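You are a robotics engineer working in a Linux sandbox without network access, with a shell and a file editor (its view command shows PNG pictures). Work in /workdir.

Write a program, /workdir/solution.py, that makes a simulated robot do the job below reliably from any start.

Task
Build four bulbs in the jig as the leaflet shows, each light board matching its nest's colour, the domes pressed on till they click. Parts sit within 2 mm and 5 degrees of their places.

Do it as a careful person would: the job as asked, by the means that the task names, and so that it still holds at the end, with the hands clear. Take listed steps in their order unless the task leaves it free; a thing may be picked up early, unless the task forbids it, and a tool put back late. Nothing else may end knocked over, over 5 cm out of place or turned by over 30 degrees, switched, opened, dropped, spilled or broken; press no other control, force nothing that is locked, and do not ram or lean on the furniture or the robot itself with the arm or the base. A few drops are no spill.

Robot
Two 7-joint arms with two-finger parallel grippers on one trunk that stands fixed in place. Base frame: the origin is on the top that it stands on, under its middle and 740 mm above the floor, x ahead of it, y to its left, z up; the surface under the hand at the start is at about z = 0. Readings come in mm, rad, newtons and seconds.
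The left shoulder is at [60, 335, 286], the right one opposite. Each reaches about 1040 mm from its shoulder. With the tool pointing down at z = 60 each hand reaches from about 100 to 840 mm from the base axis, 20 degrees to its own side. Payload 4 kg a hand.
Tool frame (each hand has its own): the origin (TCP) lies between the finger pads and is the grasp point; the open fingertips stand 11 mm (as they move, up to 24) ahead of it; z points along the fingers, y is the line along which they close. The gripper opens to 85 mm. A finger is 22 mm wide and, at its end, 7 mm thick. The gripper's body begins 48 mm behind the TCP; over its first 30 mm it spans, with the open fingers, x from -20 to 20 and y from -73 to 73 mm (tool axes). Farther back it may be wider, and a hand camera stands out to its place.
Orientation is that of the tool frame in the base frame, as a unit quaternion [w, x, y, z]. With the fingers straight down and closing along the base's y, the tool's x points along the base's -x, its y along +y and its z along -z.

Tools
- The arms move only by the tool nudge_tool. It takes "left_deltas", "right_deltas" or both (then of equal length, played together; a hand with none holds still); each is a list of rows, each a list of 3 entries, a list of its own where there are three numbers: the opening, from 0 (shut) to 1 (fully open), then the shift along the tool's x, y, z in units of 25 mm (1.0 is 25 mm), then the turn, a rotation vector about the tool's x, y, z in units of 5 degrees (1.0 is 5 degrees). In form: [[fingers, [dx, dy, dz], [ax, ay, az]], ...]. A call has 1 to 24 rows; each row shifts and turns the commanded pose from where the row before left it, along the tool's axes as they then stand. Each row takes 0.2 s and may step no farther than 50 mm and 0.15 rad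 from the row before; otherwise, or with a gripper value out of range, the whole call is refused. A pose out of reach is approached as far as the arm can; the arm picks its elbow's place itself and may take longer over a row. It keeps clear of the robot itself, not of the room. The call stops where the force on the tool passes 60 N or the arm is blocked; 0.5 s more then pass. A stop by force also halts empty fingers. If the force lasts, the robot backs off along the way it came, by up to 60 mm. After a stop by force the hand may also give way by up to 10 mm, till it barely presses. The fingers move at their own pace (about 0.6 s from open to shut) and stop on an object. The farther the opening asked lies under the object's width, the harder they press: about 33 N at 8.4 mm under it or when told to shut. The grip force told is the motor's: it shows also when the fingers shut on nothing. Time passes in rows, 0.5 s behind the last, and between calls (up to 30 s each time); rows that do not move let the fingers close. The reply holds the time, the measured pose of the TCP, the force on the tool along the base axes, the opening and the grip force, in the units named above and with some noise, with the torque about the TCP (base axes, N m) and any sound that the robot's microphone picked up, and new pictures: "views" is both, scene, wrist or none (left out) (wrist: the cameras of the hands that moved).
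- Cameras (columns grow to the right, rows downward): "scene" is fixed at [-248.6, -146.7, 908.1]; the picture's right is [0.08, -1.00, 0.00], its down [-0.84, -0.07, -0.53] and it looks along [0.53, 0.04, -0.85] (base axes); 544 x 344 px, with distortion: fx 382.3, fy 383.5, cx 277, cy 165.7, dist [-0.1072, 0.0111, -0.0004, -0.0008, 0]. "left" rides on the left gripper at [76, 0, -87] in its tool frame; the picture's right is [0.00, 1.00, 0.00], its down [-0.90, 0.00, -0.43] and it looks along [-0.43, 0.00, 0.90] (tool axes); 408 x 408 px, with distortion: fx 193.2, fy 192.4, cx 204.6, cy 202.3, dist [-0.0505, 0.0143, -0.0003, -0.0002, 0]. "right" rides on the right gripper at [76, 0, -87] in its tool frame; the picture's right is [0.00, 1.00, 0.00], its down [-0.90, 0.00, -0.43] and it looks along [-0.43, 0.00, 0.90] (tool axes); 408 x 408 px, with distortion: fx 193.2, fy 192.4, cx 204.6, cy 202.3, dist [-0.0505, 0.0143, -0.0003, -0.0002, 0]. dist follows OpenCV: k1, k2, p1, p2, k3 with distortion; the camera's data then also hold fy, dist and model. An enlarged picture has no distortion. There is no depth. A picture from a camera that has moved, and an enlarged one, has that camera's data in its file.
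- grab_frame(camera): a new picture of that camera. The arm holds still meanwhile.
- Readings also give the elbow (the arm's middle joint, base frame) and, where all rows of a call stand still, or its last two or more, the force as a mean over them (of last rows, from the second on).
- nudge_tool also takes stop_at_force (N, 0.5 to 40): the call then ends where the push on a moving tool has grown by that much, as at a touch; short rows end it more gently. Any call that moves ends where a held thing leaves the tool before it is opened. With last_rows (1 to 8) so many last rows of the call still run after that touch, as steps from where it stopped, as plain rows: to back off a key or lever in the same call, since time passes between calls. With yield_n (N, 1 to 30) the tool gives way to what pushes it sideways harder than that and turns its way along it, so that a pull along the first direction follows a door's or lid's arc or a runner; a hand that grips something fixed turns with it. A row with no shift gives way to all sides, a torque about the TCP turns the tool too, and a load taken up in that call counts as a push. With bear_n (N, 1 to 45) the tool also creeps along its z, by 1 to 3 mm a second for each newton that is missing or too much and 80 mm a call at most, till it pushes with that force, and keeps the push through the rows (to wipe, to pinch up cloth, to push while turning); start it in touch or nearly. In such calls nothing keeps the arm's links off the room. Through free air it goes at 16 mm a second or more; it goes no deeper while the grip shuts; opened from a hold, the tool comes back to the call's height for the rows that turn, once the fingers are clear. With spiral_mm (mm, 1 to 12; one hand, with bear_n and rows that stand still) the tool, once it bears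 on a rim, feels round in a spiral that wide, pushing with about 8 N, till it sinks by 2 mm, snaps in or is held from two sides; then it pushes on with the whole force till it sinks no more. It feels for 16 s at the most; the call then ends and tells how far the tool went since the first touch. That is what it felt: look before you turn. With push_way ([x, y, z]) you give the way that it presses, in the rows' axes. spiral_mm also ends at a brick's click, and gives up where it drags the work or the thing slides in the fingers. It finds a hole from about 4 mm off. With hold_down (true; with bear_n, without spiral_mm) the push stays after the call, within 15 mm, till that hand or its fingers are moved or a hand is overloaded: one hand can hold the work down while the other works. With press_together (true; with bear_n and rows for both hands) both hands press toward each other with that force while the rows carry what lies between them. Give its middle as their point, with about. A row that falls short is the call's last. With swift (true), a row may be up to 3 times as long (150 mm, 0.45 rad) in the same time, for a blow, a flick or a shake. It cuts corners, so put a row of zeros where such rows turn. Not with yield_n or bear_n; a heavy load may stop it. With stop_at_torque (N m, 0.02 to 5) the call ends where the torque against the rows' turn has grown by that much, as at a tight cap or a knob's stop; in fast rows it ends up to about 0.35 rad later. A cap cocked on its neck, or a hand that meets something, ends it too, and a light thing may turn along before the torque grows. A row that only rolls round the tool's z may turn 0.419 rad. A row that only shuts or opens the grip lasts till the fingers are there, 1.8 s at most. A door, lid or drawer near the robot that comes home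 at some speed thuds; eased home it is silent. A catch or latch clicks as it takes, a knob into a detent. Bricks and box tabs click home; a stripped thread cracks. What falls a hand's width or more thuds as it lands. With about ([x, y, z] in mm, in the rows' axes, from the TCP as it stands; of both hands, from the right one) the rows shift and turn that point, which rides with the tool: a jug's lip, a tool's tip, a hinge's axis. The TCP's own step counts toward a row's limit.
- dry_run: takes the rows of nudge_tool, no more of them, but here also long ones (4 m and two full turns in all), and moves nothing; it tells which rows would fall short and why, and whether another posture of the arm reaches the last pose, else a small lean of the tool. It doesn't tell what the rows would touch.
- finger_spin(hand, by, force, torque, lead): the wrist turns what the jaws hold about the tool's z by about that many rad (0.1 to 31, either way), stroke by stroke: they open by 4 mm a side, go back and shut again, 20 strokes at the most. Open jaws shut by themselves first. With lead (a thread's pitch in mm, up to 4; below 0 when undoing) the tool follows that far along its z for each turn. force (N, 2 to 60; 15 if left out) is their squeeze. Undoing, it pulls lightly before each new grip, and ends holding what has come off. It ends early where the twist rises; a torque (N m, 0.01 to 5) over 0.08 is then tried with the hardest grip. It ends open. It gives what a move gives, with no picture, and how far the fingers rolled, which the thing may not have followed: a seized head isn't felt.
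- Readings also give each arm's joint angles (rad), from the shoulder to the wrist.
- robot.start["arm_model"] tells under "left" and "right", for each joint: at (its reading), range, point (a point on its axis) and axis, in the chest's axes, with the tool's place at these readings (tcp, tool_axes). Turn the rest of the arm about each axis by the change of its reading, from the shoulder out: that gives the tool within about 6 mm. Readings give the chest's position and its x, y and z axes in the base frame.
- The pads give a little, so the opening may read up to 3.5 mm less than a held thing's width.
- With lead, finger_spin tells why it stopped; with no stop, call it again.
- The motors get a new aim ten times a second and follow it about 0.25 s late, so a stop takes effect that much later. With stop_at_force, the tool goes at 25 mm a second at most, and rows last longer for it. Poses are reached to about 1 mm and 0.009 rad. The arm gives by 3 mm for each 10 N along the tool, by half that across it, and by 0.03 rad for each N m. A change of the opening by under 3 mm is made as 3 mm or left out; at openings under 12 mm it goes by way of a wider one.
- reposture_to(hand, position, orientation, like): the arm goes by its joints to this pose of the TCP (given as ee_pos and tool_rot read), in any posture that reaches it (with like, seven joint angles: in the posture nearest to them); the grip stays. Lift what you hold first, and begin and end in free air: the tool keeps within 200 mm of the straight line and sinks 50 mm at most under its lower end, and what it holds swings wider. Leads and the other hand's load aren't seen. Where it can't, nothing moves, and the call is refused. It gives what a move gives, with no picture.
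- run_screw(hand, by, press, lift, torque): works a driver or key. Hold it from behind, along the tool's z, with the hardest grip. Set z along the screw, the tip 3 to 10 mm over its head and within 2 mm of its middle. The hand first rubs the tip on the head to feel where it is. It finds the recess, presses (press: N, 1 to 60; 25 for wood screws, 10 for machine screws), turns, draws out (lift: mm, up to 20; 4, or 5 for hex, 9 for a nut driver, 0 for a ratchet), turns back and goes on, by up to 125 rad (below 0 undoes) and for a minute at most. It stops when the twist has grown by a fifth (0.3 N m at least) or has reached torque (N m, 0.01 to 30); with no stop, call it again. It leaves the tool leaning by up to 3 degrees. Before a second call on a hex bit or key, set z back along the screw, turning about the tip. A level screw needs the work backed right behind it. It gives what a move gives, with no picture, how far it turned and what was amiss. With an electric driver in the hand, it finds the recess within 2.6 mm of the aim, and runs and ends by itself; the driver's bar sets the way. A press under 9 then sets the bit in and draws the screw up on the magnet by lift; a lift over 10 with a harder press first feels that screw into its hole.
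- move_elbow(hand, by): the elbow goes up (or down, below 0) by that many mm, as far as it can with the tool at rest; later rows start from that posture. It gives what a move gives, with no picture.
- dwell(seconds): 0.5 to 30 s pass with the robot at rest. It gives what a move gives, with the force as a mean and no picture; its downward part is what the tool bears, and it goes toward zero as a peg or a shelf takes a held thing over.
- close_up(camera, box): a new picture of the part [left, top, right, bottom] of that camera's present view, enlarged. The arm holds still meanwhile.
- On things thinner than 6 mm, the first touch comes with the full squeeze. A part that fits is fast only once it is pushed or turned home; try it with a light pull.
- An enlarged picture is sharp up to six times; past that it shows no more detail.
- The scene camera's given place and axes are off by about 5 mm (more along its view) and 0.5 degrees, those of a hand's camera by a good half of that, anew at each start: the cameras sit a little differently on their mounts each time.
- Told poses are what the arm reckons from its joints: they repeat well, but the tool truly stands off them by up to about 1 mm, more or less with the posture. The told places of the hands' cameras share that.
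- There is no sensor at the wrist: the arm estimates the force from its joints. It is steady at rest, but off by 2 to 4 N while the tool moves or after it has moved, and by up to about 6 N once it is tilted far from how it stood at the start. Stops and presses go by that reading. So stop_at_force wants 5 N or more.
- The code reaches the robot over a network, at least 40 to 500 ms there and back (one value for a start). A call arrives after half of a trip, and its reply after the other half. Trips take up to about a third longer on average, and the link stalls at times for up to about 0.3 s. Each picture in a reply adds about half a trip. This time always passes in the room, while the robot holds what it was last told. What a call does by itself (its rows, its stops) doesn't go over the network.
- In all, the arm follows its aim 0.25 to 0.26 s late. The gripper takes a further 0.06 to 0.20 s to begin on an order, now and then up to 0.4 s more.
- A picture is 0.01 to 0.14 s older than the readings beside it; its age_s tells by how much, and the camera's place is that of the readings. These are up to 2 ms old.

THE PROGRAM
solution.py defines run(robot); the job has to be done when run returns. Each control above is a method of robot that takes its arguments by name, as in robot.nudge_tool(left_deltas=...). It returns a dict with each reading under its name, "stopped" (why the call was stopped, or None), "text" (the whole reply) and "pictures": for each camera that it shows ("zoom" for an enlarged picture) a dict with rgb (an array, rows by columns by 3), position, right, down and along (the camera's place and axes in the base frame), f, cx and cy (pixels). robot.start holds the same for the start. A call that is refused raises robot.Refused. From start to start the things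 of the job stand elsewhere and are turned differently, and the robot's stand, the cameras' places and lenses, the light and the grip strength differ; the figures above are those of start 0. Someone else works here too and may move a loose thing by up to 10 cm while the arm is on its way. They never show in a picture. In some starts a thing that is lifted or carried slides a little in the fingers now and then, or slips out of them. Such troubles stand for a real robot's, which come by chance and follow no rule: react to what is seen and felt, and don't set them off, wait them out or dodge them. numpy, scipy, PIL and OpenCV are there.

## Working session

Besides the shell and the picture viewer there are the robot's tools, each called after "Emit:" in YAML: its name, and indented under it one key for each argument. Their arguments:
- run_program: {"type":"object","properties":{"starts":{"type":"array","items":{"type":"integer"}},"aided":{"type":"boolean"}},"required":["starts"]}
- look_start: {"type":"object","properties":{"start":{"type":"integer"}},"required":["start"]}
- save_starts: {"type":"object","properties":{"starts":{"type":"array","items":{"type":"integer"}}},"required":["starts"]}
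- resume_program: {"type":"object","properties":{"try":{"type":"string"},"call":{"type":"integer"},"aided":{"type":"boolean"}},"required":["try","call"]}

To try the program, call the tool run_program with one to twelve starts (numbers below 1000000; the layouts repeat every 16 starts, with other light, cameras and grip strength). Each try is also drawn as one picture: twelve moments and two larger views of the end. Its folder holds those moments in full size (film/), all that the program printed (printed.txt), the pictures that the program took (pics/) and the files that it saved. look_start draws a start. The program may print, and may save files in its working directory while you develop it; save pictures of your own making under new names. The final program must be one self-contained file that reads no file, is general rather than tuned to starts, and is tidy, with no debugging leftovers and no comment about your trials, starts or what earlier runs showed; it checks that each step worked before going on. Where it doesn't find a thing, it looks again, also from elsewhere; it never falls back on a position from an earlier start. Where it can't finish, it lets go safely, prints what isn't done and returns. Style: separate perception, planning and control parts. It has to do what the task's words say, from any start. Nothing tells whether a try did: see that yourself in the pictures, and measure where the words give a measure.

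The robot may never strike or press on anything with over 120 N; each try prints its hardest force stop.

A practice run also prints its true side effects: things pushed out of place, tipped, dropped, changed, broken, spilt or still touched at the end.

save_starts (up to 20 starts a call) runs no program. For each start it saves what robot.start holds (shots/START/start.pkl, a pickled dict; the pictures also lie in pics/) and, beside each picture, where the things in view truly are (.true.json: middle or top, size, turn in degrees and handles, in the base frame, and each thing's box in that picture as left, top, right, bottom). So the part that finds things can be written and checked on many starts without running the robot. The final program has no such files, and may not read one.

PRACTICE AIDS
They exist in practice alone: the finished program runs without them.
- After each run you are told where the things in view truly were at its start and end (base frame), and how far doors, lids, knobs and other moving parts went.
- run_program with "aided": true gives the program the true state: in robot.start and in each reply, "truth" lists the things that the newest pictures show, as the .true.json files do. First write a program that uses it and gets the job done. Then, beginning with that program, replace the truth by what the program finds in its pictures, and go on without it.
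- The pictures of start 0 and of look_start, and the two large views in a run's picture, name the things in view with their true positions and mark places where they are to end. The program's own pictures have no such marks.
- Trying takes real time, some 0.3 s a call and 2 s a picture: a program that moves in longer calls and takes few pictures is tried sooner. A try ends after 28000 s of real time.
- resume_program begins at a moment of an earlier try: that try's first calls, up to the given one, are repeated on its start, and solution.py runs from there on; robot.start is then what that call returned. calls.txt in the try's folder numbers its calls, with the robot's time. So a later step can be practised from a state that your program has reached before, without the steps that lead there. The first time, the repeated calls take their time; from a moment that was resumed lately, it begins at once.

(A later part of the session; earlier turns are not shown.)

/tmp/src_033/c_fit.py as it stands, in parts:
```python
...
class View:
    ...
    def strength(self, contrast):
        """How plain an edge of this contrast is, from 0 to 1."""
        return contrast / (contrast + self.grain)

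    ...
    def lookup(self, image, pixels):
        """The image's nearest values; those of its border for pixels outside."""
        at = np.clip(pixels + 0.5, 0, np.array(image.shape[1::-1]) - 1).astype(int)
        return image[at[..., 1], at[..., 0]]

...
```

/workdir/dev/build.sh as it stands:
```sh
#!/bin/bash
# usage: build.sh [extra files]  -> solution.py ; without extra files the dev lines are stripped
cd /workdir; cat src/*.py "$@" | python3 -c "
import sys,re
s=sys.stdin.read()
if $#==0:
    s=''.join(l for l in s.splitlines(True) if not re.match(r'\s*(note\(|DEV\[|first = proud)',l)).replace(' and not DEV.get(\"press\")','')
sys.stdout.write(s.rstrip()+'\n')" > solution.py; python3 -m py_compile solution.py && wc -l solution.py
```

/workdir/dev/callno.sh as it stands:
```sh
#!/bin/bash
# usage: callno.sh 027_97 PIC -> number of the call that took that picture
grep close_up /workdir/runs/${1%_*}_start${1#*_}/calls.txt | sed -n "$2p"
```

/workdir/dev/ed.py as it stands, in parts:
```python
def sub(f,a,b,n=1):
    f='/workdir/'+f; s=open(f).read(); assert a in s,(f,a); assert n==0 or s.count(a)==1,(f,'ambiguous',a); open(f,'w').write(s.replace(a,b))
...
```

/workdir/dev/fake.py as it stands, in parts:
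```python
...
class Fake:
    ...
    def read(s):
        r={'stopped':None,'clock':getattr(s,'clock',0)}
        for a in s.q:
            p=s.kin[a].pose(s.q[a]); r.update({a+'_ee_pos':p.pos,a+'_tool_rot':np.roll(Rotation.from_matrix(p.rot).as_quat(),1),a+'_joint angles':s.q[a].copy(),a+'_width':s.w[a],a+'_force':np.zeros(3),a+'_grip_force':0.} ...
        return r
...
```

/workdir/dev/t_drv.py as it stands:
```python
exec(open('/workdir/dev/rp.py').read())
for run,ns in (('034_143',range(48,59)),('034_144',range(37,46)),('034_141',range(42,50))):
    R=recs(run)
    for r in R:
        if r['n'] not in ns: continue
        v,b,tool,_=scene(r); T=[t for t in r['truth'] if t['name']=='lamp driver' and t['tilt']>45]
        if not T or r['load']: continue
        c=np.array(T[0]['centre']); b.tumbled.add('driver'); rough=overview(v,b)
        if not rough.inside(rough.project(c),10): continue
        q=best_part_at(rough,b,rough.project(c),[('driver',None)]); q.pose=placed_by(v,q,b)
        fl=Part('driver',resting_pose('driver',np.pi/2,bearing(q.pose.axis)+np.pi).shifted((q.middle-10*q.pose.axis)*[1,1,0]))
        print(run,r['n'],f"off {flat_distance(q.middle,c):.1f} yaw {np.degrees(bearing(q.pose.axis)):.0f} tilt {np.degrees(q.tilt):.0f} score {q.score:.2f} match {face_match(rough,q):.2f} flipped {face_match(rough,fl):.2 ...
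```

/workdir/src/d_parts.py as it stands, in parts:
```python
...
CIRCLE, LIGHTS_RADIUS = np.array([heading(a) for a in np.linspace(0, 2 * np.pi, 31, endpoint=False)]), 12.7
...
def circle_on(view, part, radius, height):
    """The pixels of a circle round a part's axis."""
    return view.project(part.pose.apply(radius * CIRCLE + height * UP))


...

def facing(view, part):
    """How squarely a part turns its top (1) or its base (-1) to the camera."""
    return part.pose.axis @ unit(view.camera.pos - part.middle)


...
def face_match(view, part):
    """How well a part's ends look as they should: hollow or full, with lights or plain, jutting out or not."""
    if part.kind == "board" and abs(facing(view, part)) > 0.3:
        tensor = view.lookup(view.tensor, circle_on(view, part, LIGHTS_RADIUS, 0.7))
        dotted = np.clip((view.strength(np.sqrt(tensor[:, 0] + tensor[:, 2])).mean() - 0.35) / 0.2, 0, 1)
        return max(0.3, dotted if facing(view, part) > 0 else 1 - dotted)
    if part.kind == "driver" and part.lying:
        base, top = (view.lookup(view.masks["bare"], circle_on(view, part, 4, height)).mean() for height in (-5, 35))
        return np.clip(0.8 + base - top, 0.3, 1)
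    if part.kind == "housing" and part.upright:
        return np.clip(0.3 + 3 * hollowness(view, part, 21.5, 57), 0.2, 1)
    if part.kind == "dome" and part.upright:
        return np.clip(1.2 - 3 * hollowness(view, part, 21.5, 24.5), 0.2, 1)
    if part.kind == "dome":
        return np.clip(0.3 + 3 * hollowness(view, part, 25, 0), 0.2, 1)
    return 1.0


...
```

```bash
cd /workdir && python3 - <<'E'
exec(open('dev/ed.py').read())
sub('src/d_parts.py','''def facing(view, part):''','''def busyness(view, part, radius, height):
    """How full of edges a part is on this circle, from 0 to 1."""
    tensor = view.lookup(view.tensor, circle_on(view, part, radius, height))
    return view.strength(np.sqrt(tensor[:, 0] + tensor[:, 2])).mean()


def facing(view, part):''')
sub('src/d_parts.py','''        tensor = view.lookup(view.tensor, circle_on(view, part, LIGHTS_RADIUS, 0.7))
        dotted = np.clip((view.strength(np.sqrt(tensor[:, 0] + tensor[:, 2])).mean() - 0.35) / 0.2, 0, 1)
''','''        dotted = np.clip((busyness(view, part, LIGHTS_RADIUS, 0.7) - 0.35) / 0.2, 0, 1)
''')
sub('src/d_parts.py','''        base, top = (view.lookup(view.masks["bare"], circle_on(view, part, 4, height)).mean() for height in (-5, 35))
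        return np.clip(0.8 + base - top, 0.3, 1)
''','''        return np.clip(0.85 + 4 * (busyness(view, part, 3.5, 36.5) - busyness(view, part, 3.5, -7)), 0.3, 1)
''')
E
OMP_NUM_THREADS=1 timeout 500 python3 dev/t_drv.py; cat dev/ed.py; cat dev/fake.py | head -120
```

```text
034_143 48 off 0.9 yaw -156 tilt 90 score 0.54 match 1.00 flipped 0.30
034_143 49 off 1.1 yaw -156 tilt 90 score 0.60 match 1.00 flipped 0.30
034_143 50 off 1.4 yaw -106 tilt 90 score 0.59 match 1.00 flipped 0.30
034_143 51 off 0.8 yaw -136 tilt 90 score 0.63 match 1.00 flipped 0.43
034_143 52 off 0.4 yaw -150 tilt 90 score 0.63 match 1.00 flipped 0.30
034_143 53 off 0.4 yaw -136 tilt 90 score 0.59 match 1.00 flipped 0.30
034_143 54 off 9.7 yaw 0 tilt 0 score 0.43 match 1.00 flipped 1.00
034_143 55 off 0.5 yaw -165 tilt 90 score 0.62 match 1.00 flipped 0.30
034_143 56 off 2.2 yaw -165 tilt 90 score 0.45 match 0.95 flipped 0.64
034_143 57 off 0.8 yaw -166 tilt 90 score 0.53 match 1.00 flipped 0.30
034_143 58 off 1.1 yaw -164 tilt 90 score 0.56 match 1.00 flipped 0.30
034_144 37 off 0.4 yaw -98 tilt 90 score 0.57 match 1.00 flipped 0.30
034_144 38 off 0.8 yaw -98 tilt 90 score 0.51 match 1.00 flipped 0.66
034_144 39 off 0.6 yaw -98 tilt 90 score 0.55 match 1.00 flipped 0.30
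034_144 40 off 2.7 yaw -97 tilt 90 score 0.53 match 1.00 flipped 0.30
034_144 41 off 0.7 yaw -96 tilt 90 score 0.49 match 1.00 flipped 0.30
034_144 42 off 0.7 yaw -43 tilt 90 score 0.50 match 1.00 flipped 0.30
034_144 43 off 1.3 yaw -45 tilt 90 score 0.52 match 1.00 flipped 0.67
034_144 44 off 1.0 yaw -45 tilt 90 score 0.55 match 0.96 flipped 0.65
034_144 45 off 1.5 yaw -45 tilt 90 score 0.50 match 0.98 flipped 0.71
034_141 42 off 2.0 yaw 109 tilt 90 score 0.56 match 1.00 flipped 0.30
034_141 47 off 1.0 yaw 110 tilt 90 score 0.55 match 1.00 flipped 0.30
def sub(f,a,b,n=1):
    f='/workdir/'+f; s=open(f).read(); assert a in s,(f,a); assert n==0 or s.count(a)==1,(f,'ambiguous',a); open(f,'w').write(s.replace(a,b))
def between(f,a,b,new):
    """replace from the start of a up to (not including) b"""
    f='/workdir/'+f; s=open(f).read(); i=s.index(a); j=s.index(b,i) if b else len(s); open(f,'w').write(s[:i]+new+s[j:])
"""Kinematic stand-in for the robot, with perception replaced by the truth: tests planning and the job's logic."""
exec(open('/workdir/dev/util.py').read())
import copy,os
B=pickle.load(open('/tmp/bench.pkl','rb')); PP={k:o for k,o,t in pickle.load(open('/tmp/parts.pkl','rb'))}; TOP=pickle.load(open('/tmp/top.pkl','rb'))
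KEY={k%16:k for k in B}; DEV={}; LOG=[]
def note(*a): LOG.append(' '.join(str(x) for x in a))
ALLT=RESTING_TILTS
class Fake:
    class Refused(Exception): pass
    def __init__(s,n,p_move=0.,p_slip=0.,odd=None):
        s.rng=np.random.default_rng(n); k=KEY[n%16]; s.p_move,s.p_slip=p_move,p_slip
        real=os.path.exists(f'/workdir/shots/{n}/start.pkl'); st=pickle.load(open(f'/workdir/shots/{n if real else n%16}/start.pkl','rb')); s.kin={}; s.q={}; s.aim={}; s.w={'left':85.,'right':85.}; s.held={'left':None,'right':None}
        s.mount={}
        for a in('left','right'):
            kin=s.kin[a]=Kinematics(st['arm_model'][a],np.array(st['chest position'])); q=np.array([st[a+'_joint angles']]); p=kin.pose(q[0])
            s.mount[a]=p.inverse()@camera_frame(st['pictures'][a])
            sh=s.rng.uniform(-1,1,3)*[70,60,0]; sh[2]=s.rng.uniform(255,355)-p.pos[2]
            if (p.pos+sh)@[.707,.707,0]>430: sh[:2]=0
            if real: sh*=0
            q,ok=kin.follow(q,p.pos[None],p.pos[None]+sh,p.rot[None]); s.q[a]=q[0]; s.aim[a]=kin.pose(q[0])
            st['pictures'][a]=dict(st['pictures'][a],**s.cam(a))
        b=s.b=Bench([s.kin[a].points[0][:2] for a in('right','left')],**{m:Pose(*v) for m,v in B[k].items()}); b.top=TOP[k]
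        parts=[Part(kind,Pose(pos,rot),col,sc) for _,kind,col,pos,rot,sc in PP[k]]
        b.parts=[p for kind in HOLDS for p in [q for q in parts if q.kind==kind and not (q.kind=='driver' and q.lying) and not(k==30 and q.kind=='housing' and q.lying and q.middle[0]<50 and q.middle[1]<-180)][:4]]
        s.nests=nest_row(*b.jig.pos[:2],np.arctan2(b.jig.rot[1,0],b.jig.rot[0,0])); b.nests=[Nest(p,c) for p,c in zip(s.nests,['orange']*2+['blue']*2)]
        s.clock=0; s.worst=(99,''); s.events=[]; s.start={**st,**s.read()}
    def cam(s,a):
        c=s.kin[a].pose(s.q[a])@s.mount[a]; return dict(position=c.pos,right=c.rot[:,0],down=c.rot[:,1],along=c.rot[:,2])
    def read(s):
        r={'stopped':None,'clock':getattr(s,'clock',0)}
        for a in s.q:
            p=s.kin[a].pose(s.q[a]); r.update({a+'_ee_pos':p.pos,a+'_tool_rot':np.roll(Rotation.from_matrix(p.rot).as_quat(),1),a+'_joint angles':s.q[a].copy(),a+'_width':s.w[a],a+'_force':np.zeros(3),a+'_grip_force':0.})
        return r
    def check(s,a,qs,what):
        o='left' if a=='right' else 'right'
        room=Room(s.b,s.kin[a],s.kin[o].spheres(s.q[o]),s.w[a],floor=0.,load=s.held[a])
        pos,rot=s.kin[a].forward(qs)[:2]
        g={'links':room.for_links(qs).min()*50,'hand':room.gap(place_spheres(HAND_SPHERES,pos,rot),0.).min()}
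        if what=='swing': g['fingers']=room.gap(place_spheres(room.fingers,pos,rot),0.).min()
        m=min(g,key=g.get)
        if g[m]<s.worst[0]: s.worst=(round(float(g[m])),f'{a} {m} {what} t{s.clock:.0f}')
    def scatter(s,part,near,lo,hi,tilt):
        for _ in range(500):
            xy=near*[1,1,0]+s.rng.uniform(lo,hi)*heading(s.rng.uniform(0,7)); p=Part(part.kind,resting_pose(part.kind,np.radians(tilt),s.rng.uniform(0,7)).shifted(xy),part.colour,.6)
            pts=part_spheres(p)[:,:3]
            if min([s.b.to_tall(pts).min(),s.b.to_jig(pts).min(),s.b.to_tray(pts).min()]+[o.distance(pts).min() for o in s.b.parts+s.b.built])>3 and xy@[.707,.707,0]>-230 and xy@[.707,-.707,0]<820: return p
    def nudge_tool(s,left_deltas=None,right_deltas=None,**o):
        a='left' if left_deltas else 'right'; qs=[]; heard=None
        for f,d,r in left_deltas or right_deltas:
            assert np.linalg.norm(d)<=2 and np.linalg.norm(r)*np.radians(5)<=.15
            s.aim[a]=t=s.aim[a]@Pose(np.array(d)*25,turn(np.radians(r)*5)); q=s.q[a][None]
            for _ in range(3): q,m=s.kin[a].step(q,t.pos[None],t.rot[None])
            s.q[a]=q[0]; qs.append(q[0]); s.clock+=.2; w=f*85; tool=s.kin[a].pose(q[0])
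            o_='left' if a=='right' else 'right'
            if s.held[a] and w>s.held[a].hold.width and s.held[o_]: s.held[a]=None; s.events.append('over')
            if not s.held[a] and w<s.w[a] and s.held[o_]:
                p=s.held[o_].carried_by(s.kin[o_].pose(s.q[o_]))
                if np.linalg.norm(p.middle-tool.pos)<50 and w<hold_for(p,tool).width: s.held[a]=as_load(p,tool)
            if s.held[a] and w>s.held[a].hold.width:
                p=s.held[a].carried_by(tool); s.held[a]=None
                n=[n for n in s.b.nests if flat_distance(n.pose.pos,p.middle)<5]
                if n:
                    assert len(n[0].holds)==STEPS.index(p.kind) and p.tilt<.05 and p.colour in(None,n[0].colour); p.pose=n[0].pose.shifted(SEATS[p.kind].base*UP); n[0].holds[p.kind]=p
                else:
                    s.b.parts.append(settled(p)); s.events.append(f'{p.kind}>{np.degrees(p.tilt):.0f}'); assert part_spheres(p)[:,2].min()<6
            if not s.held[a] and w<s.w[a]:
                for p in list(s.b.parts):
                    if np.linalg.norm(p.middle-tool.pos)>50: continue
                    h=hold_for(p,tool)
                    if np.linalg.norm(tool.local(p.pose.apply(h.pinch*UP))-[0,0,15])<(20 if p.lying else 14) and w<h.width:
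                        s.b.parts.remove(p)
                        if s.rng.random()<s.p_move and p.upright: s.b.parts.append(s.scatter(p,p.middle,60,100,0)); s.events.append(f'mv {p.kind}{s.b.parts[-1].middle[:2].round()}')
                        else: s.held[a]=as_load(p,tool)
            s.w[a]=s.held[a].hold.width if s.held[a] else w
            if not s.held[a] and o.get('stop_at_force'):
                for n in s.b.nests:
                    k=list(n.holds)[-1:]; top=n.pose.pos+(SEATS[k[0]].top+(k[0]=='dome')*2+fingertip_reach(w))*UP if k else None
                    if k and abs(w-SEATS[k[0]].spread)<1 and flat_distance(tool.pos,top)<3 and tool.pos[2]<top[2]:
                        for _ in range(3): q,m=s.kin[a].step(q,top[None],t.rot[None])
                        s.q[a]=q[0]; s.aim[a]=s.kin[a].pose(q[0]); return {**s.read(),'stopped':'touch'}
            if w<1 and any('dome' in n.holds and np.linalg.norm(tool.pos-n.pose.pos-124*UP)<1 for n in s.b.nests): heard='snap'
        s.check(a,np.array(qs),'glide'); s.clock+=.7
        return {**s.read(),'heard':heard}
    def reposture_to(s,hand,position,orientation,like):
        a=hand; like=np.array(like); s.check(a,np.linspace(s.q[a],like,25),'swing'); s.clock+=np.abs(like-s.q[a])[:6].max()/.3+1
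        mid=s.kin[a].pose((s.q[a]+like)/2).pos
        s.aim[a]=t=Pose(np.array(position),Rotation.from_quat(np.roll(orientation,-1)).as_matrix()); q=like[None]
        for _ in range(3): q,m=s.kin[a].step(q,t.pos[None],t.rot[None])
        s.q[a]=q[0]
        if s.held[a] and s.rng.random()<s.p_slip:
            p=s.held[a]; s.held[a]=None; s.w[a]-=8; t=s.rng.choice(ALLT[p.kind]); s.b.parts.append(s.scatter(p,mid,0,150,t)); s.events.append(f'slip {p.kind}{t}{s.b.parts[-1].middle[:2].round()}')
        return s.read()
    def close_up(s,camera,box):
        L=s.start['pictures'][camera]; z=408/(box[2]-box[0]); s.clock+=.5
        return {**s.read(),'pictures':{'zoom':dict(rgb=np.zeros((408,408,3),np.uint8),f=L['f']*z,cx=(L['cx']-box[0])*z,cy=(L['cy']-box[1])*z,**s.cam(camera))}}
def _vinit(self,picture,correction=None):
    self.picture=picture; self.rgb=picture['rgb']; self.focal=picture['f']; self.centre=np.array([picture['cx'],picture['cy']]); self.told=self.camera=camera_frame(picture); self.cover=None
View.__init__=_vinit
def table_tint(v): return 0.
def sort_colours(v,t): return v
def find_bench(views,b):
    t=DEV['rb'].b; b.leaflet,b.wall,b.jig,b.tray,b.top=t.leaflet,t.wall,t.jig,t.tray,t.top
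def calibrate(views,nests): return Pose(np.zeros(3),np.eye(3)),DEV['rb'].nests,0.1
def label_colour(v,j,k): return DEV['rb'].b.nests[k].colour
def visible(v,p):
    return v.camera.local(p.middle)[2]>50 and v.inside(v.project(p.middle),10) and (DEV['rb'].b.to_tall(np.linspace(v.camera.pos,p.middle,40))>0).all() and not v.cover(part_spheres(p)[:,:3]).mean()>.5
def overview(v,b): return v
def parts_in(v,r,b): return [copy.copy(p) for p in DEV['rb'].b.parts if visible(v,p)]
def shows_gone(v,p): return visible(v,p) and not any(flat_distance(p.middle,o.middle)<15 for o in DEV['rb'].b.parts)
def fit_held(v,p,t,*a): return p.pose
def fit_seat(v,n,h): return n.pose
def shows_seated(v,p): return True
exec(open('/workdir/dev/fake_more.py').read())
def one(args):
    n,pm,ps=args; LOG.clear(); rb=DEV['rb']=Fake(n,pm,ps); t=time.time()
    import io,contextlib,traceback
    with contextlib.redirect_stdout(io.StringIO()):
        try: run(rb)
        except Exception: LOG.append('SETBACK CRASH '+traceback.format_exc()[-700:])
    open(f'/tmp/fake_{n}.log','w').write('\n'.join(LOG))
```

```bash
cd /workdir && grep -n "" runs/034_start140/log.txt | grep -A60 " pic 69$" | cut -c1-150 | head -50; for p in 71 72 80 81 96 97; do dev/callno.sh 034_140 $p | cut -c1-100; done; grep -c " pic " runs/034_start140/log.txt
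```

```text
234:813   pic 69
235:813   held FREE [-0.5  0.3  1.4] tilt [-0.  -1.7  0. ] sup 0.70 level 0.59
236:813   seat [ 0.2 -0.2  0. ] sup 0.70 n 117
237:817   down end [0.3 0.3 0.5] F [ 0.1 -0.4  6. ]
238:832   press dome first 2.5 last 0.8 clicked True push 21
239:833 dome [ 644.6 -408.3   22.3] tilt 0 right 1 cost 0.3 lean 0 slant 0
240:838   pic 70
241:838   seen [ 0.1 -0.8  0. ] score 0.71
242:845   grasped width 51.6 force 38 lag [0.1 0.2 0.1]
243:850 SETBACK INJECT dome [ 421.1 -128.   165. ] u 0.89 jig [ -1.9  17.9 165. ]
244:854 SETBACK the dome isn't in the right hand; the opening is 46.4 mm
245:858   pic 71
246:858 look round [ 380.6 -113.3  167.3] ['dome [ 533.8 -106.5   22.5] 160 0.40']
247:865   press dome first -6.8 last -6.8 clicked False push 0
248:867 SETBACK the dome isn't in its seat
249:878   pic 72
250:878 look round [ 381.5 -113.6   90.2] ['dome [ 533.8 -106.5   22.5] 160 0.40']
251:878 dome [ 810.  -369.3   22.3] tilt 0 right 1 cost 1.2 lean 12 slant 0
252:891   pic 73
253:891   seen [-1.  -0.7  0. ] score 0.74
254:898   grasped width 51.6 force 27 lag [ 0.2 -0.1  0.4]
255:909   pic 74
256:909   held FREE [0.1 0.3 0. ] tilt [0. 0. 0.] sup 0.73 level 0.73
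257:909   seat [-1.5 -1.2  0. ] sup 0.56 n 47
258:913   down end [ 0.1 -0.8  4.3] F [1.6 0.5 1.5]
259:915   pic 75
260:915   held FREE [1.  0.1 1.2] tilt [0. 0. 0.] sup 0.58 level 0.54
261:915   seat [-1.5 -0.6  0. ] sup 0.42 n 38
262:919   down end [ 0.4 -0.3  3.3] F [0.2 0.9 4.2]
263:920   pic 76
264:920   held FREE [ 0.2 -0.1  0. ] tilt [0. 0. 0.] sup 0.56 level 0.56
265:920   seat [-1.4 -0.9  0. ] sup 0.47 n 44
266:924   down end [-0.  0.  3.] F [ 2.8 -0.2  3.3]
267:934   press dome first -6.9 last -6.9 clicked False push 0
268:936 SETBACK the dome isn't in its seat
269:942   pic 77
270:942 look round [ 380.3 -114.4   90.2] ['dome [ 380.5 -225.1   22.2] 180 0.65', 'dome [ 533.4 -107.1   22.5] 160 0.57']
271:942 dome [ 380.5 -225.1   22.2] tilt 180 right None cost 22.3 lean 0 slant 0
272:953   pic 78
273:953   seen [ 0.2 -0.4  0. ] score 0.64
274:964   grasped width 52.4 force 27 lag [-0.  -0.1  0.6]
275:966   meet [ 320. -200.  320.] [ 0.  1. -0.] cost 9.0 9.0
276:989   taken over width 51.6 51.6 [-1.4  2.5 -0.9]
277:994   aside [ 320.2 -239.6   27.2] lean 0 rest 0 cost 0.8
278:1022 dome [ 320.5 -240.4   22.2] tilt 0 right 0 cost 0.7 lean 0 slant 0
279:1036   pic 79
280:1036   seen [1.5 0.  0. ] score 0.71
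281:1046   grasped width 50.8 force 24 lag [-0.4 -0.1  0.4]
282:1055   pic 80
283:1055   held FREE [-1.1  1.3  0. ] tilt [0. 0. 0.] sup 0.62 level 0.62
400 857.7 s close_up
410 878.1 s close_up
483 1054.9 s close_up
582 1214.4 s close_up
715 1544.6 s close_up
718 1554.9 s close_up
118
```

```bash
cd /workdir && grep -n "" runs/034_start140/log.txt | grep -A200 " pic 78$" | cut -c1-140 | grep -v "held\|seat \|seen\|grasped" | head -90
```

```text
272:953   pic 78
275:966   meet [ 320. -200.  320.] [ 0.  1. -0.] cost 9.0 9.0
276:989   taken over width 51.6 51.6 [-1.4  2.5 -0.9]
277:994   aside [ 320.2 -239.6   27.2] lean 0 rest 0 cost 0.8
278:1022 dome [ 320.5 -240.4   22.2] tilt 0 right 0 cost 0.7 lean 0 slant 0
279:1036   pic 79
282:1055   pic 80
285:1058   down end [0.7 0.6 3.2] F [ 0.5 -0.5  3.7]
286:1076   press dome first 4.1 last 3.0 clicked False push 35
287:1117   press dome first 3.6 last 2.8 clicked False push 34
288:1158   press dome first 3.4 last 2.2 clicked False push 32
289:1198   press dome first 3.0 last 1.9 clicked False push 36
290:1200 dome [ 533.4 -107.1   22.5] tilt 160 right None cost 21.4 lean 7 slant 0
291:1214   pic 81
293:1214 SETBACK the dome needs another grip
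294:1246   snatch dome [ 532.6 -105.7   22.3] left [ 532.6 -105.7   37.2] cost 3.6
295:1255   snatched width 51.6 [ 0.3 -0.2  1.7]
296:1258   aside [ 320.2 -240.3   38.9] lean 0 rest 0 cost 0.9
297:1282   pic 82
298:1282 look round [ 320.  -239.7   22.2] ['dome [ 329.  -236.7   22.2] 180 0.68']
299:1282 dome [ 329.  -236.7   22.2] tilt 180 right None cost 22.5 lean 0 slant 0
300:1301   pic 83
303:1315   meet [ 320. -200.  320.] [ 0.  1. -0.] cost 9.0 8.9
304:1339   taken over width 51.6 51.6 [-1.5  2.1 -1.1]
305:1344   aside [ 320.  -240.    25.5] lean 0 rest 0 cost 0.7
306:1374 dome [ 320.4 -240.9   22.2] tilt 0 right 1 cost 0.7 lean 0 slant 0
307:1386   pic 84
310:1405   pic 85
313:1409   down end [0.6 0.6 8.7] F [0.7 0.3 2.9]
314:1410   pic 86
317:1414   down end [0.2 1.5 7.5] F [0.9 0.2 1.8]
318:1415   pic 87
321:1419   down end [0.2 0.3 7.2] F [ 1.3 -1.6  2.9]
322:1419 SETBACK the dome doesn't go into its seat
323:1421   aside [ 380.1 -340.    27.1] lean 0 rest 0 cost 0.3
324:1438 dome [ 380.3 -339.7   22.3] tilt 0 right 1 cost 0.2 lean 0 slant 0
325:1440   pic 88
328:1459   pic 89
331:1464   down end [1.  1.1 9.8] F [0.  0.9 3.3]
332:1465   pic 90
335:1469   down end [0.6 0.6 8.9] F [ 0.6 -0.1  3.5]
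336:1470   pic 91
339:1474   down end [0.2 0.8 8.3] F [0.8 1.5 1. ]
340:1474 SETBACK the dome doesn't go into its seat
341:1476   aside [ 381.8 -340.    26.8] lean 4 rest 0 cost 0.3
342:1493 dome [ 378.9 -339.9   22.3] tilt 0 right 1 cost 0.2 lean 0 slant 0
343:1496   pic 92
346:1514   pic 93
349:1518   down end [1.9 0.8 3.3] F [ 0.5 -1.1 13.5]
350:1520   pic 94
353:1524   down end [ 1.  -0.4  4.3] F [ 0. -1.  3.]
354:1525   pic 95
357:1530   down end [1.  0.3 2.9] F [ 0.1 -0.8  3.2]
358:1539   press dome first -6.8 last -6.8 clicked False push 0
359:1541 SETBACK the dome isn't in its seat
360:1544   pic 96
361:1544 look round [ 381.7 -113.5   90.2] ['dome [ 497.  -148.4   22.3] 0 0.53']
362:1544 dome [ 497.  -148.4   22.3] tilt 0 right 1 cost 3.7 lean 24 slant 0
363:1555   pic 97
366:1577   pic 98
369:1581   down end [ 1.2  5.9 26.3] F [-0.9 -1.5  3.3]
370:1582 SETBACK the dome met something over its nest
371:1590 SETBACK there is no room for the hand there
372:1601   pic 99
373:1601 look round [ 440. -110.    0.] ['dome [ 299.2 -146.1   22.3] 0 0.34']
374:1622   snatch dome [ 299.2 -146.1   22.3] left [ 299.2 -146.1   27.2] cost 0.2
375:1632   snatched width 50.8 [ 0.4 -0.3  0.8]
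376:1635   aside [ 320.5 -240.2   28. ] lean 0 rest 0 cost 0.9
377:1661   pic 100
378:1661 look round [ 320.2 -239.4   22.2] ['dome [ 323.8 -238.9   22.2] 180 0.69']
379:1661 dome [ 323.8 -238.9   22.2] tilt 180 right None cost 22.5 lean 0 slant 0
380:1682   pic 101
383:1695   meet [ 320. -200.  320.] [ 0.  1. -0.] cost 9.0 9.0
384:1717   taken over width 52.0 53.2 [2.6 2.6 3.1]
385:1722   aside [ 319.9 -240.1   26.8] lean 0 rest 1 cost 0.7
386:1752 dome [ 320.3 -240.1   22.2] tilt 0 right 1 cost 0.7 lean 0 slant 0
387:1765   pic 102
390:1783   pic 103
393:1787   down end [0.5 0.5 8.6] F [1.2 1.8 3.8]
394:1788   pic 104
397:1792   down end [-0.1  0.2  7.8] F [-0.3 -0.6  1.2]
398:1793   pic 105
401:1797   down end [0.6 0.5 8.7] F [-0.2  0.2  1.8]
402:1797 SETBACK the dome doesn't go into its seat
403:1799   aside [ 381.5 -340.5   27.5] lean 1 rest 0 cost 0.3
404:1816 dome [ 380.5 -340.2   22.2] tilt 0 right 1 cost 0.2 lean 0 slant 0
405:1819   pic 106
408:1837   pic 107
411:1841   down end [ 0.2  0.3 10. ] F [ 0.2 -1.8  2.4]
412:1842   pic 108
```

```bash
cd /workdir && python3 dev/resume.py 034_140 72 'job.inspect()
job.step("dome")
job.inspect()
job.finish()'; ls runs | tail -12
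```

```text
CompletedProcess(args=['/workdir/dev/build.sh', 'dev/z_dev.py', '/tmp/z_resume.py'], returncode=0, stdout='2480 solution.py\n', stderr='')
033_start137
033_start138
034_start140
034_start141
034_start142
034_start143
034_start144
034_start145
034_start146
034_start147
034_start148
034_start149
```

Emit:
resume_program:
  try: "034_start140"
  call: 410

```text
start 140: the program ran to its end; ended at 1258 s after 161 calls; force stops 0; side effects: none; picture: runs/035_start140/film.png
truly, at the start (base frame, mm): bulb housing middle [180.0, 52.0, 37.0], turned -47.0 degrees; lamp driver middle [271.0, 297.0, 20.0], turned -7.0 degrees; heat sink middle [399.0, -268.0, 7.0], turned -42.0 degrees; orange light board middle [385.0, -436.0, 7.0], turned 99.0 degrees; bulb housing middle [169.0, -115.0, 31.0], turned -143.0 degrees; lamp driver middle [111.0, 189.0, 20.0], turned 3.0 degrees; heat sink middle [523.0, -174.0, 7.0], turned 48.0 degrees; orange light board middle [653.0, -553.0, 7.0], turned -86.0 degrees; bulb housing middle [63.0, 121.0, 31.0], turned 117.0 degrees; lamp driver middle [97.0, -69.0, 20.0], turned -95.0 degrees; heat sink middle [233.0, -216.0, 7.0], turned -147.0 degrees; blue light board middle [750.0, -195.0, 7.0], turned 26.0 degrees; bulb housing middle [465.0, -91.0, 31.0], turned -149.0 degrees; lamp driver middle [409.0, -60.0, 20.0], turned 96.0 degrees; heat sink middle [311.0, -149.0, 7.0], turned -151.0 degrees; blue light board middle [669.0, -241.0, 7.0], turned -54.0 degrees
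truly, at the end (base frame, mm): bulb housing middle [324.0, -58.0, 41.0], turned -61.0 degrees; orange light board middle [381.0, -114.0, 84.0], turned -170.0 degrees; bulb housing middle [494.0, -228.0, 41.0], turned 143.0 degrees; orange light board middle [326.0, -58.0, 84.0], turned -73.0 degrees; bulb housing middle [381.0, -115.0, 41.0], turned 28.0 degrees; heat sink middle [325.0, -58.0, 73.0], turned -78.0 degrees; bulb housing middle [437.0, -171.0, 41.0], turned -149.0 degrees; heat sink middle [381.0, -114.0, 73.0], turned -151.0 degrees; bulb dome middle [324.0, -58.0, 89.0], turned 142.0 degrees; bulb dome middle [494.0, -228.0, 88.0], turned -79.0 degrees; bulb dome middle [437.0, -171.0, 88.0], turned 134.0 degrees; bulb dome middle [381.0, -115.0, 88.0], turned 179.0 degrees
1258 end [5, 5, 5, 5] 3 setbacks [real 902 cpu 39 MB 184]
Four bulbs are built.
1258 end [5, 5, 5, 5] 3 setbacks [real 902 cpu 39 MB 184]
tilt 0 right 1 cost 1.2 lean 12 slant 0
964   seen [0.8 0.9 0. ] score 0.68
971   grasped width 51.6 force 27 lag [0.2 0.2 0.8]
982   held FREE [-1.9  0.3  0.4] tilt [0. 0. 0.] sup 0.71 level 0.71
982   seat [ 0.4 -0.2  0. ] sup 0.57 n 192
986   down end [0.8 0.6 2.5] F [ 0.3 -0.7  4. ]
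1001   press dome first 2.4 last 0.9 clicked True push 15
1002 dome [ 533.8 -106.5   22.5] tilt 160 right None cost 22.2 lean 17 slant 0
1022   seen [-2.5  2.3 -0.2] score 0.68
1022 SETBACK the dome needs another grip
1034   snatch dome [ 531.3 -104.2   22.3] right [ 531.3 -104.2   37.2] cost 3.6
1043   snatched width 51.6 [-0.4  0.2 -0.1]
1046   aside [ 379.9 -339.5   37.1] lean 0 rest 0 cost 0.3
1071 look round [ 380.3 -340.    22.2] ['dome [ 398.1 -339.6   22.5] 160 0.71']
1071 dome [ 398.1 -339.6   22.5] tilt 160 right None cost 19.8 lean 4 slant 0
1080   seen [ 1.4  2.  -0.2] score 0.60
1080 SETBACK the dome needs another grip
1080 dome [ 399.5 -337.6   22.3] tilt 0 right 0 cost 0.2 lean 0 slant 0
1082   seen [-1.4 -2.4  0.2] score 0.75
1082 SETBACK the dome needs another grip
1082 dome [ 398.1 -340.1   22.5] tilt 160 right None cost 19.8 lean 4 slant 0
1089   seen [0.2 1.2 0. ] score 0.75
1100   grasped width 52.0 force 27 lag [-0.6  0.3 -0.3]
1102   meet [ 320. -200.  320.] [ 0.  1. -0.] cost 9.0 5.1
1122   taken over width 51.6 52.4 [-1.1  0.4  2.9]
1127   aside [ 319.8 -240.2   26.8] lean 0 rest 0 cost 0.8
1153 dome [ 320.1 -240.1   22.2] tilt 0 right 0 cost 0.7 lean 0 slant 0
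1167   seen [0.5 0.8 0. ] score 0.79
1177   grasped width 52.0 force 27 lag [-0.1 -0.2  0.4]
1186   held FREE [-0.7  0.5 -0. ] tilt [0. 0. 0.] sup 0.71 level 0.71
1186   seat [ 0.1 -0.2  0. ] sup 0.66 n 127
1190   down end [-0.  -0.3  3.2] F [ 0.1 -1.9  2.3]
1191   held FREE [-0.7 -0.3  1. ] tilt [0. 0. 0.] sup 0.80 level 0.72
1191   seat [ 0.3 -0.1  0. ] sup 0.66 n 127
1195   down end [0.7 0.7 2.1] F [-0.9  1.2 10.7]
1210   press dome first 2.4 last 0.9 clicked True push 23
1224   upright dome [-1.2  0.6  0. ] sup 0.78
1238   upright dome [ 1.1 -0.3  0. ] sup 0.60
1249   upright dome [-1.9  0.1  0. ] sup 0.66
1253   upright dome [-2.1  0.6  0. ] sup 0.69
1258 end [5, 5, 5, 5]
1258 end [5, 5, 5, 5] [False, False, False, False]
```

```bash
cd /workdir && head -24 runs/035_start140/log.txt | cut -c1-130; python3 - <<'E'
import json,glob
print(glob.glob('/workdir/runs/035_start140/*'))
E
```

```text
882   pic 1
882   upright housing [-2.4 -1.2  0. ] sup 0.44
895   pic 2
895   upright housing [-4.7  5.3  0. ] sup 0.27
933   pic 3
933   upright housing [ 0.5 -0.9  0. ] sup 0.55
944   pic 4
944   upright dome [-1.8  0.3  0. ] sup 0.63
955   pic 5
955   upright dome [1.4 0.1 0. ] sup 0.64
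955 dome [ 810.  -369.3   22.3] tilt 0 right 1 cost 1.2 lean 12 slant 0
964   pic 6
964   seen [0.8 0.9 0. ] score 0.68
971   grasped width 51.6 force 27 lag [0.2 0.2 0.8]
982   pic 7
982   held FREE [-1.9  0.3  0.4] tilt [0. 0. 0.] sup 0.71 level 0.71
982   seat [ 0.4 -0.2  0. ] sup 0.57 n 192
986   down end [0.8 0.6 2.5] F [ 0.3 -0.7  4. ]
1001   press dome first 2.4 last 0.9 clicked True push 15
1002 dome [ 533.8 -106.5   22.5] tilt 160 right None cost 22.2 lean 17 slant 0
1022   pic 8
1022   seen [-2.5  2.3 -0.2] score 0.68
1022 SETBACK the dome needs another grip
1034   snatch dome [ 531.3 -104.2   22.3] right [ 531.3 -104.2   37.2] cost 3.6
['/workdir/runs/035_start140/log.txt', '/workdir/runs/035_start140/film', '/workdir/runs/035_start140/calls.txt', '/workdir/runs/035_start140/views.pkl', '/workdir/runs/035_start140/solution.py', '/workdir/runs/035_start140/printed.txt', '/workdir/runs/035_start140/pics', '/workdir/runs/035_start140/film.png']
```

View /workdir/runs/035_start140/film.png

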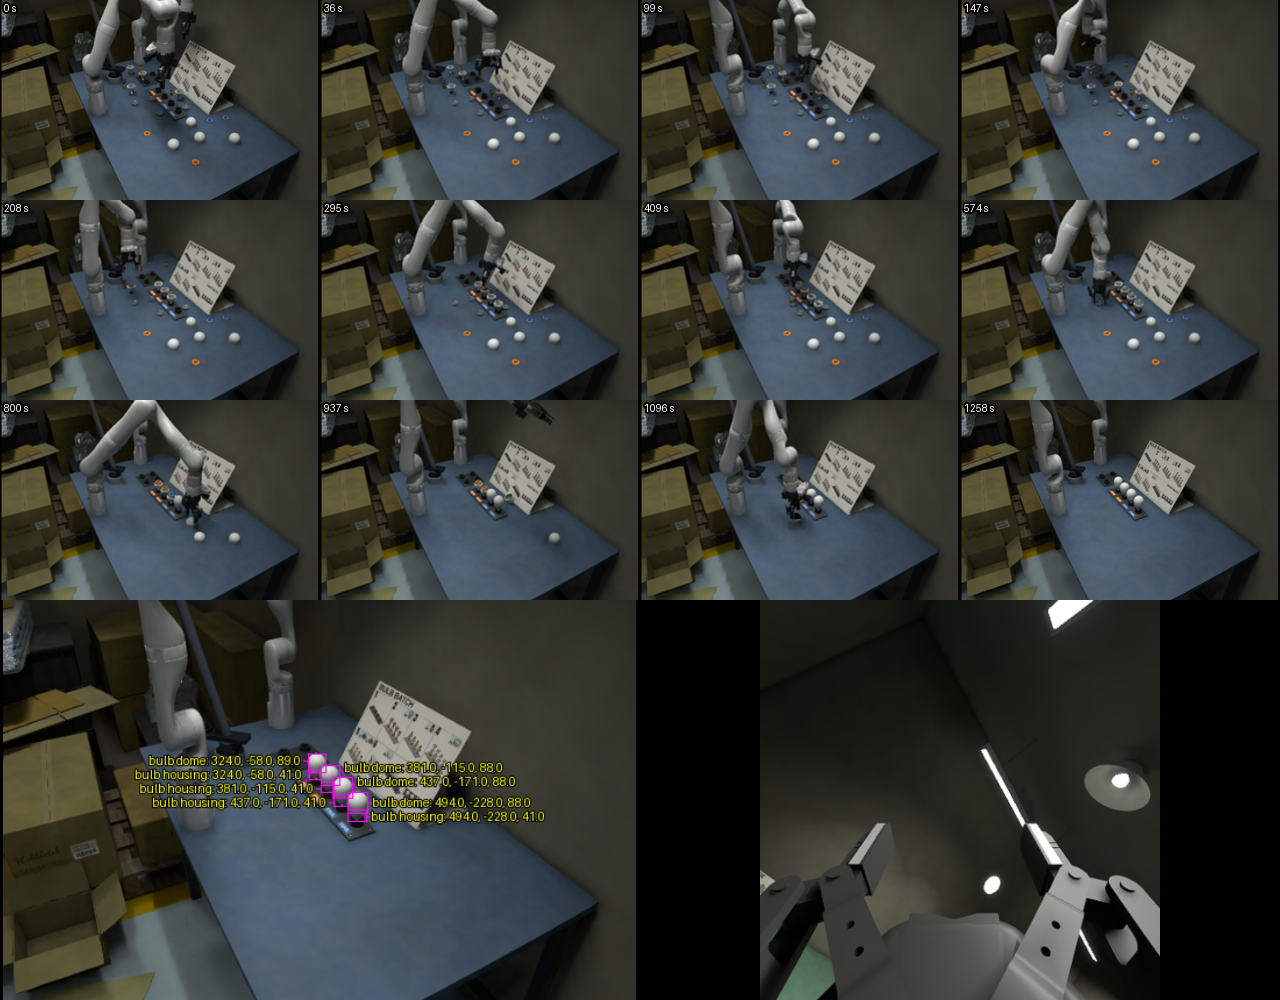

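```bash
cd /workdir && ls runs/035_start140/pics | head -30; sed -n 66,135p src/b_models.py
```

```text
460_zoom.json
460_zoom.png
461_left.json
461_left.png
462_right.json
462_right.png
464_zoom.json
464_zoom.png
471_zoom.json
471_zoom.png
488_zoom.json
488_zoom.png
493_zoom.json
493_zoom.png
497_zoom.json
497_zoom.png
501_zoom.json
501_zoom.png
508_zoom.json
508_zoom.png
526_zoom.json
526_zoom.png
542_zoom.json
542_zoom.png
545_zoom.json
545_zoom.png
547_zoom.json
547_zoom.png
549_zoom.json
549_zoom.png
    arc = np.radians(np.arange(0, 91, 7.5))
    return [(0, 30), (23.5, 20), (23.5, 0), (26.3, 0), (26.8, 8.3), *zip(27.1 * np.cos(arc), 16.5 + 28 * np.sin(arc))]


SHAPES = {
    "nest": Shape([(13.5, 0), (19, 0), (19, 22), (15, 22), (13.5, 20), (13.5, 0)],
                  [(19, 22), (15, 22), (13.5, 20)]),
    "housing": Shape([(0, 0), (4, 0), (11.7, 6), (11.7, 25.7), (13.5, 25.8), (17.5, 36), (26, 53), (26, 56), (23.1, 56),
                      (23.1, 61.2), (22.4, 62), (21.3, 62), (20.5, 61.2), (20.5, 56), (17.5, 56),
                      (10.5, 26), (10.5, 14), (0, 14)],
                     [(13.5, 25.8), (26, 56), (22.4, 62), (21.3, 62), (20.5, 56), (17.5, 56)]),
    "driver": Shape([(0, 0), (7.7, 0), (9.8, 2.2), (9.8, 29.3), (8.6, 30), (8.6, 39), (0, 39)], [(9.8, 29.3)], 29.5),
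    "sink": Shape([(0, 9), (17.5, 9), (17.5, 0), (19, 0), (20, 13.7), (18.6, 13.7), (17.5, 12.3), (17.5, 11), (0, 11)],
                  [(17.5, 9), (17.5, 0), (19, 0), (20, 13.7), (18.6, 13.7), (17.5, 11)]),
    "board": Shape([(0, 0), (16.9, 0), (16.9, 1.4), (6.9, 1.4), (6.9, 12.2), (6.2, 12.9), (0, 12.9)],
                   [(16.9, 1.4), (6.2, 12.9), (6.9, 1.4)]),
    "dome": Shape(dome_outline(), [(23.5, 0), (26.3, 0)], blur=0.45),
}

# Tilts, in degrees, at which the parts are laid out, and at which they can come to rest after a fall.
SUPPLIED_TILTS = {"housing": (0, 63, 74), "driver": (0,), "sink": (0,), "board": (0,), "dome": (0,)}
RESTING_TILTS = {"housing": (0, 63, 74, 180), "driver": (0, 90), "sink": (0, 90, 180), "board": (0, 133, 180),
                 "dome": (0, 160, 180)}

NEST_FLOOR, NEST_PITCH = 10.0, 80.0
JIG_PLATE, LABEL_OFFSET = ((-170, -52), (170, 32)), -38.0
TRAY_PLATE, TRAY_FLOOR, TRAY_TOP = ((-74, -74), (74, 74)), 6.0, 24.0
LEAFLET_WIDTH, LEAFLET_TOP, LEAFLET_DEPTH = 420.0, (149.0, 257.0), 175.0
FINGER_HALF_WIDTH, FULL_OPENING = 11.0, 85.0


def fingertip_reach(opening):
    """How far the fingertips stand ahead of the TCP."""
    return 24.0 - 57.0 + np.sqrt(57.0 ** 2 - (opening / 2 - 5.8) ** 2)


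def rim_points(kind, count):
    """Points on the rims that span a part, in its own frame."""
    outline = SHAPES[kind].outline
    rims = outline[cv2.convexHull(outline.astype(np.float32), returnPoints=False)[:, 0]]
    return np.array([r * heading(a) + z * UP for r, z in rims for a in np.arange(count) * 2 * np.pi / count])


RIMS = {kind: rim_points(kind, 16) for kind in RESTING_TILTS}


def resting_pose(kind, tilt, yaw):
    """How a part lies on a level top, tilted toward the heading yaw, with its middle over the origin."""
    rot = turn(yaw * UP) @ turn(tilt * Y)
    pos = -rot[:, 2] * SHAPES[kind].height / 2
    pos[2] = -(RIMS[kind] @ rot[2]).min()
    return Pose(pos, rot)


def to_box(points, low, high):
    beyond = np.maximum(np.array(low) - points, points - np.array(high))
    return np.linalg.norm(np.maximum(beyond, 0), axis=-1) + np.minimum(beyond.max(-1), 0)


def to_cylinder(points, radius, bottom, top):
    section = np.stack([np.hypot(points[..., 0], points[..., 1]), points[..., 2]], -1)
    return to_box(section, (-radius, bottom), (radius, top))


def to_rod(points, start, end, radius):
    start, along = np.array(start, float), np.subtract(end, start)
    share = np.clip((points - start) @ along / (along @ along), 0, 1)
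    return np.linalg.norm(points - start - share[..., None] * along, axis=-1) - radius
```

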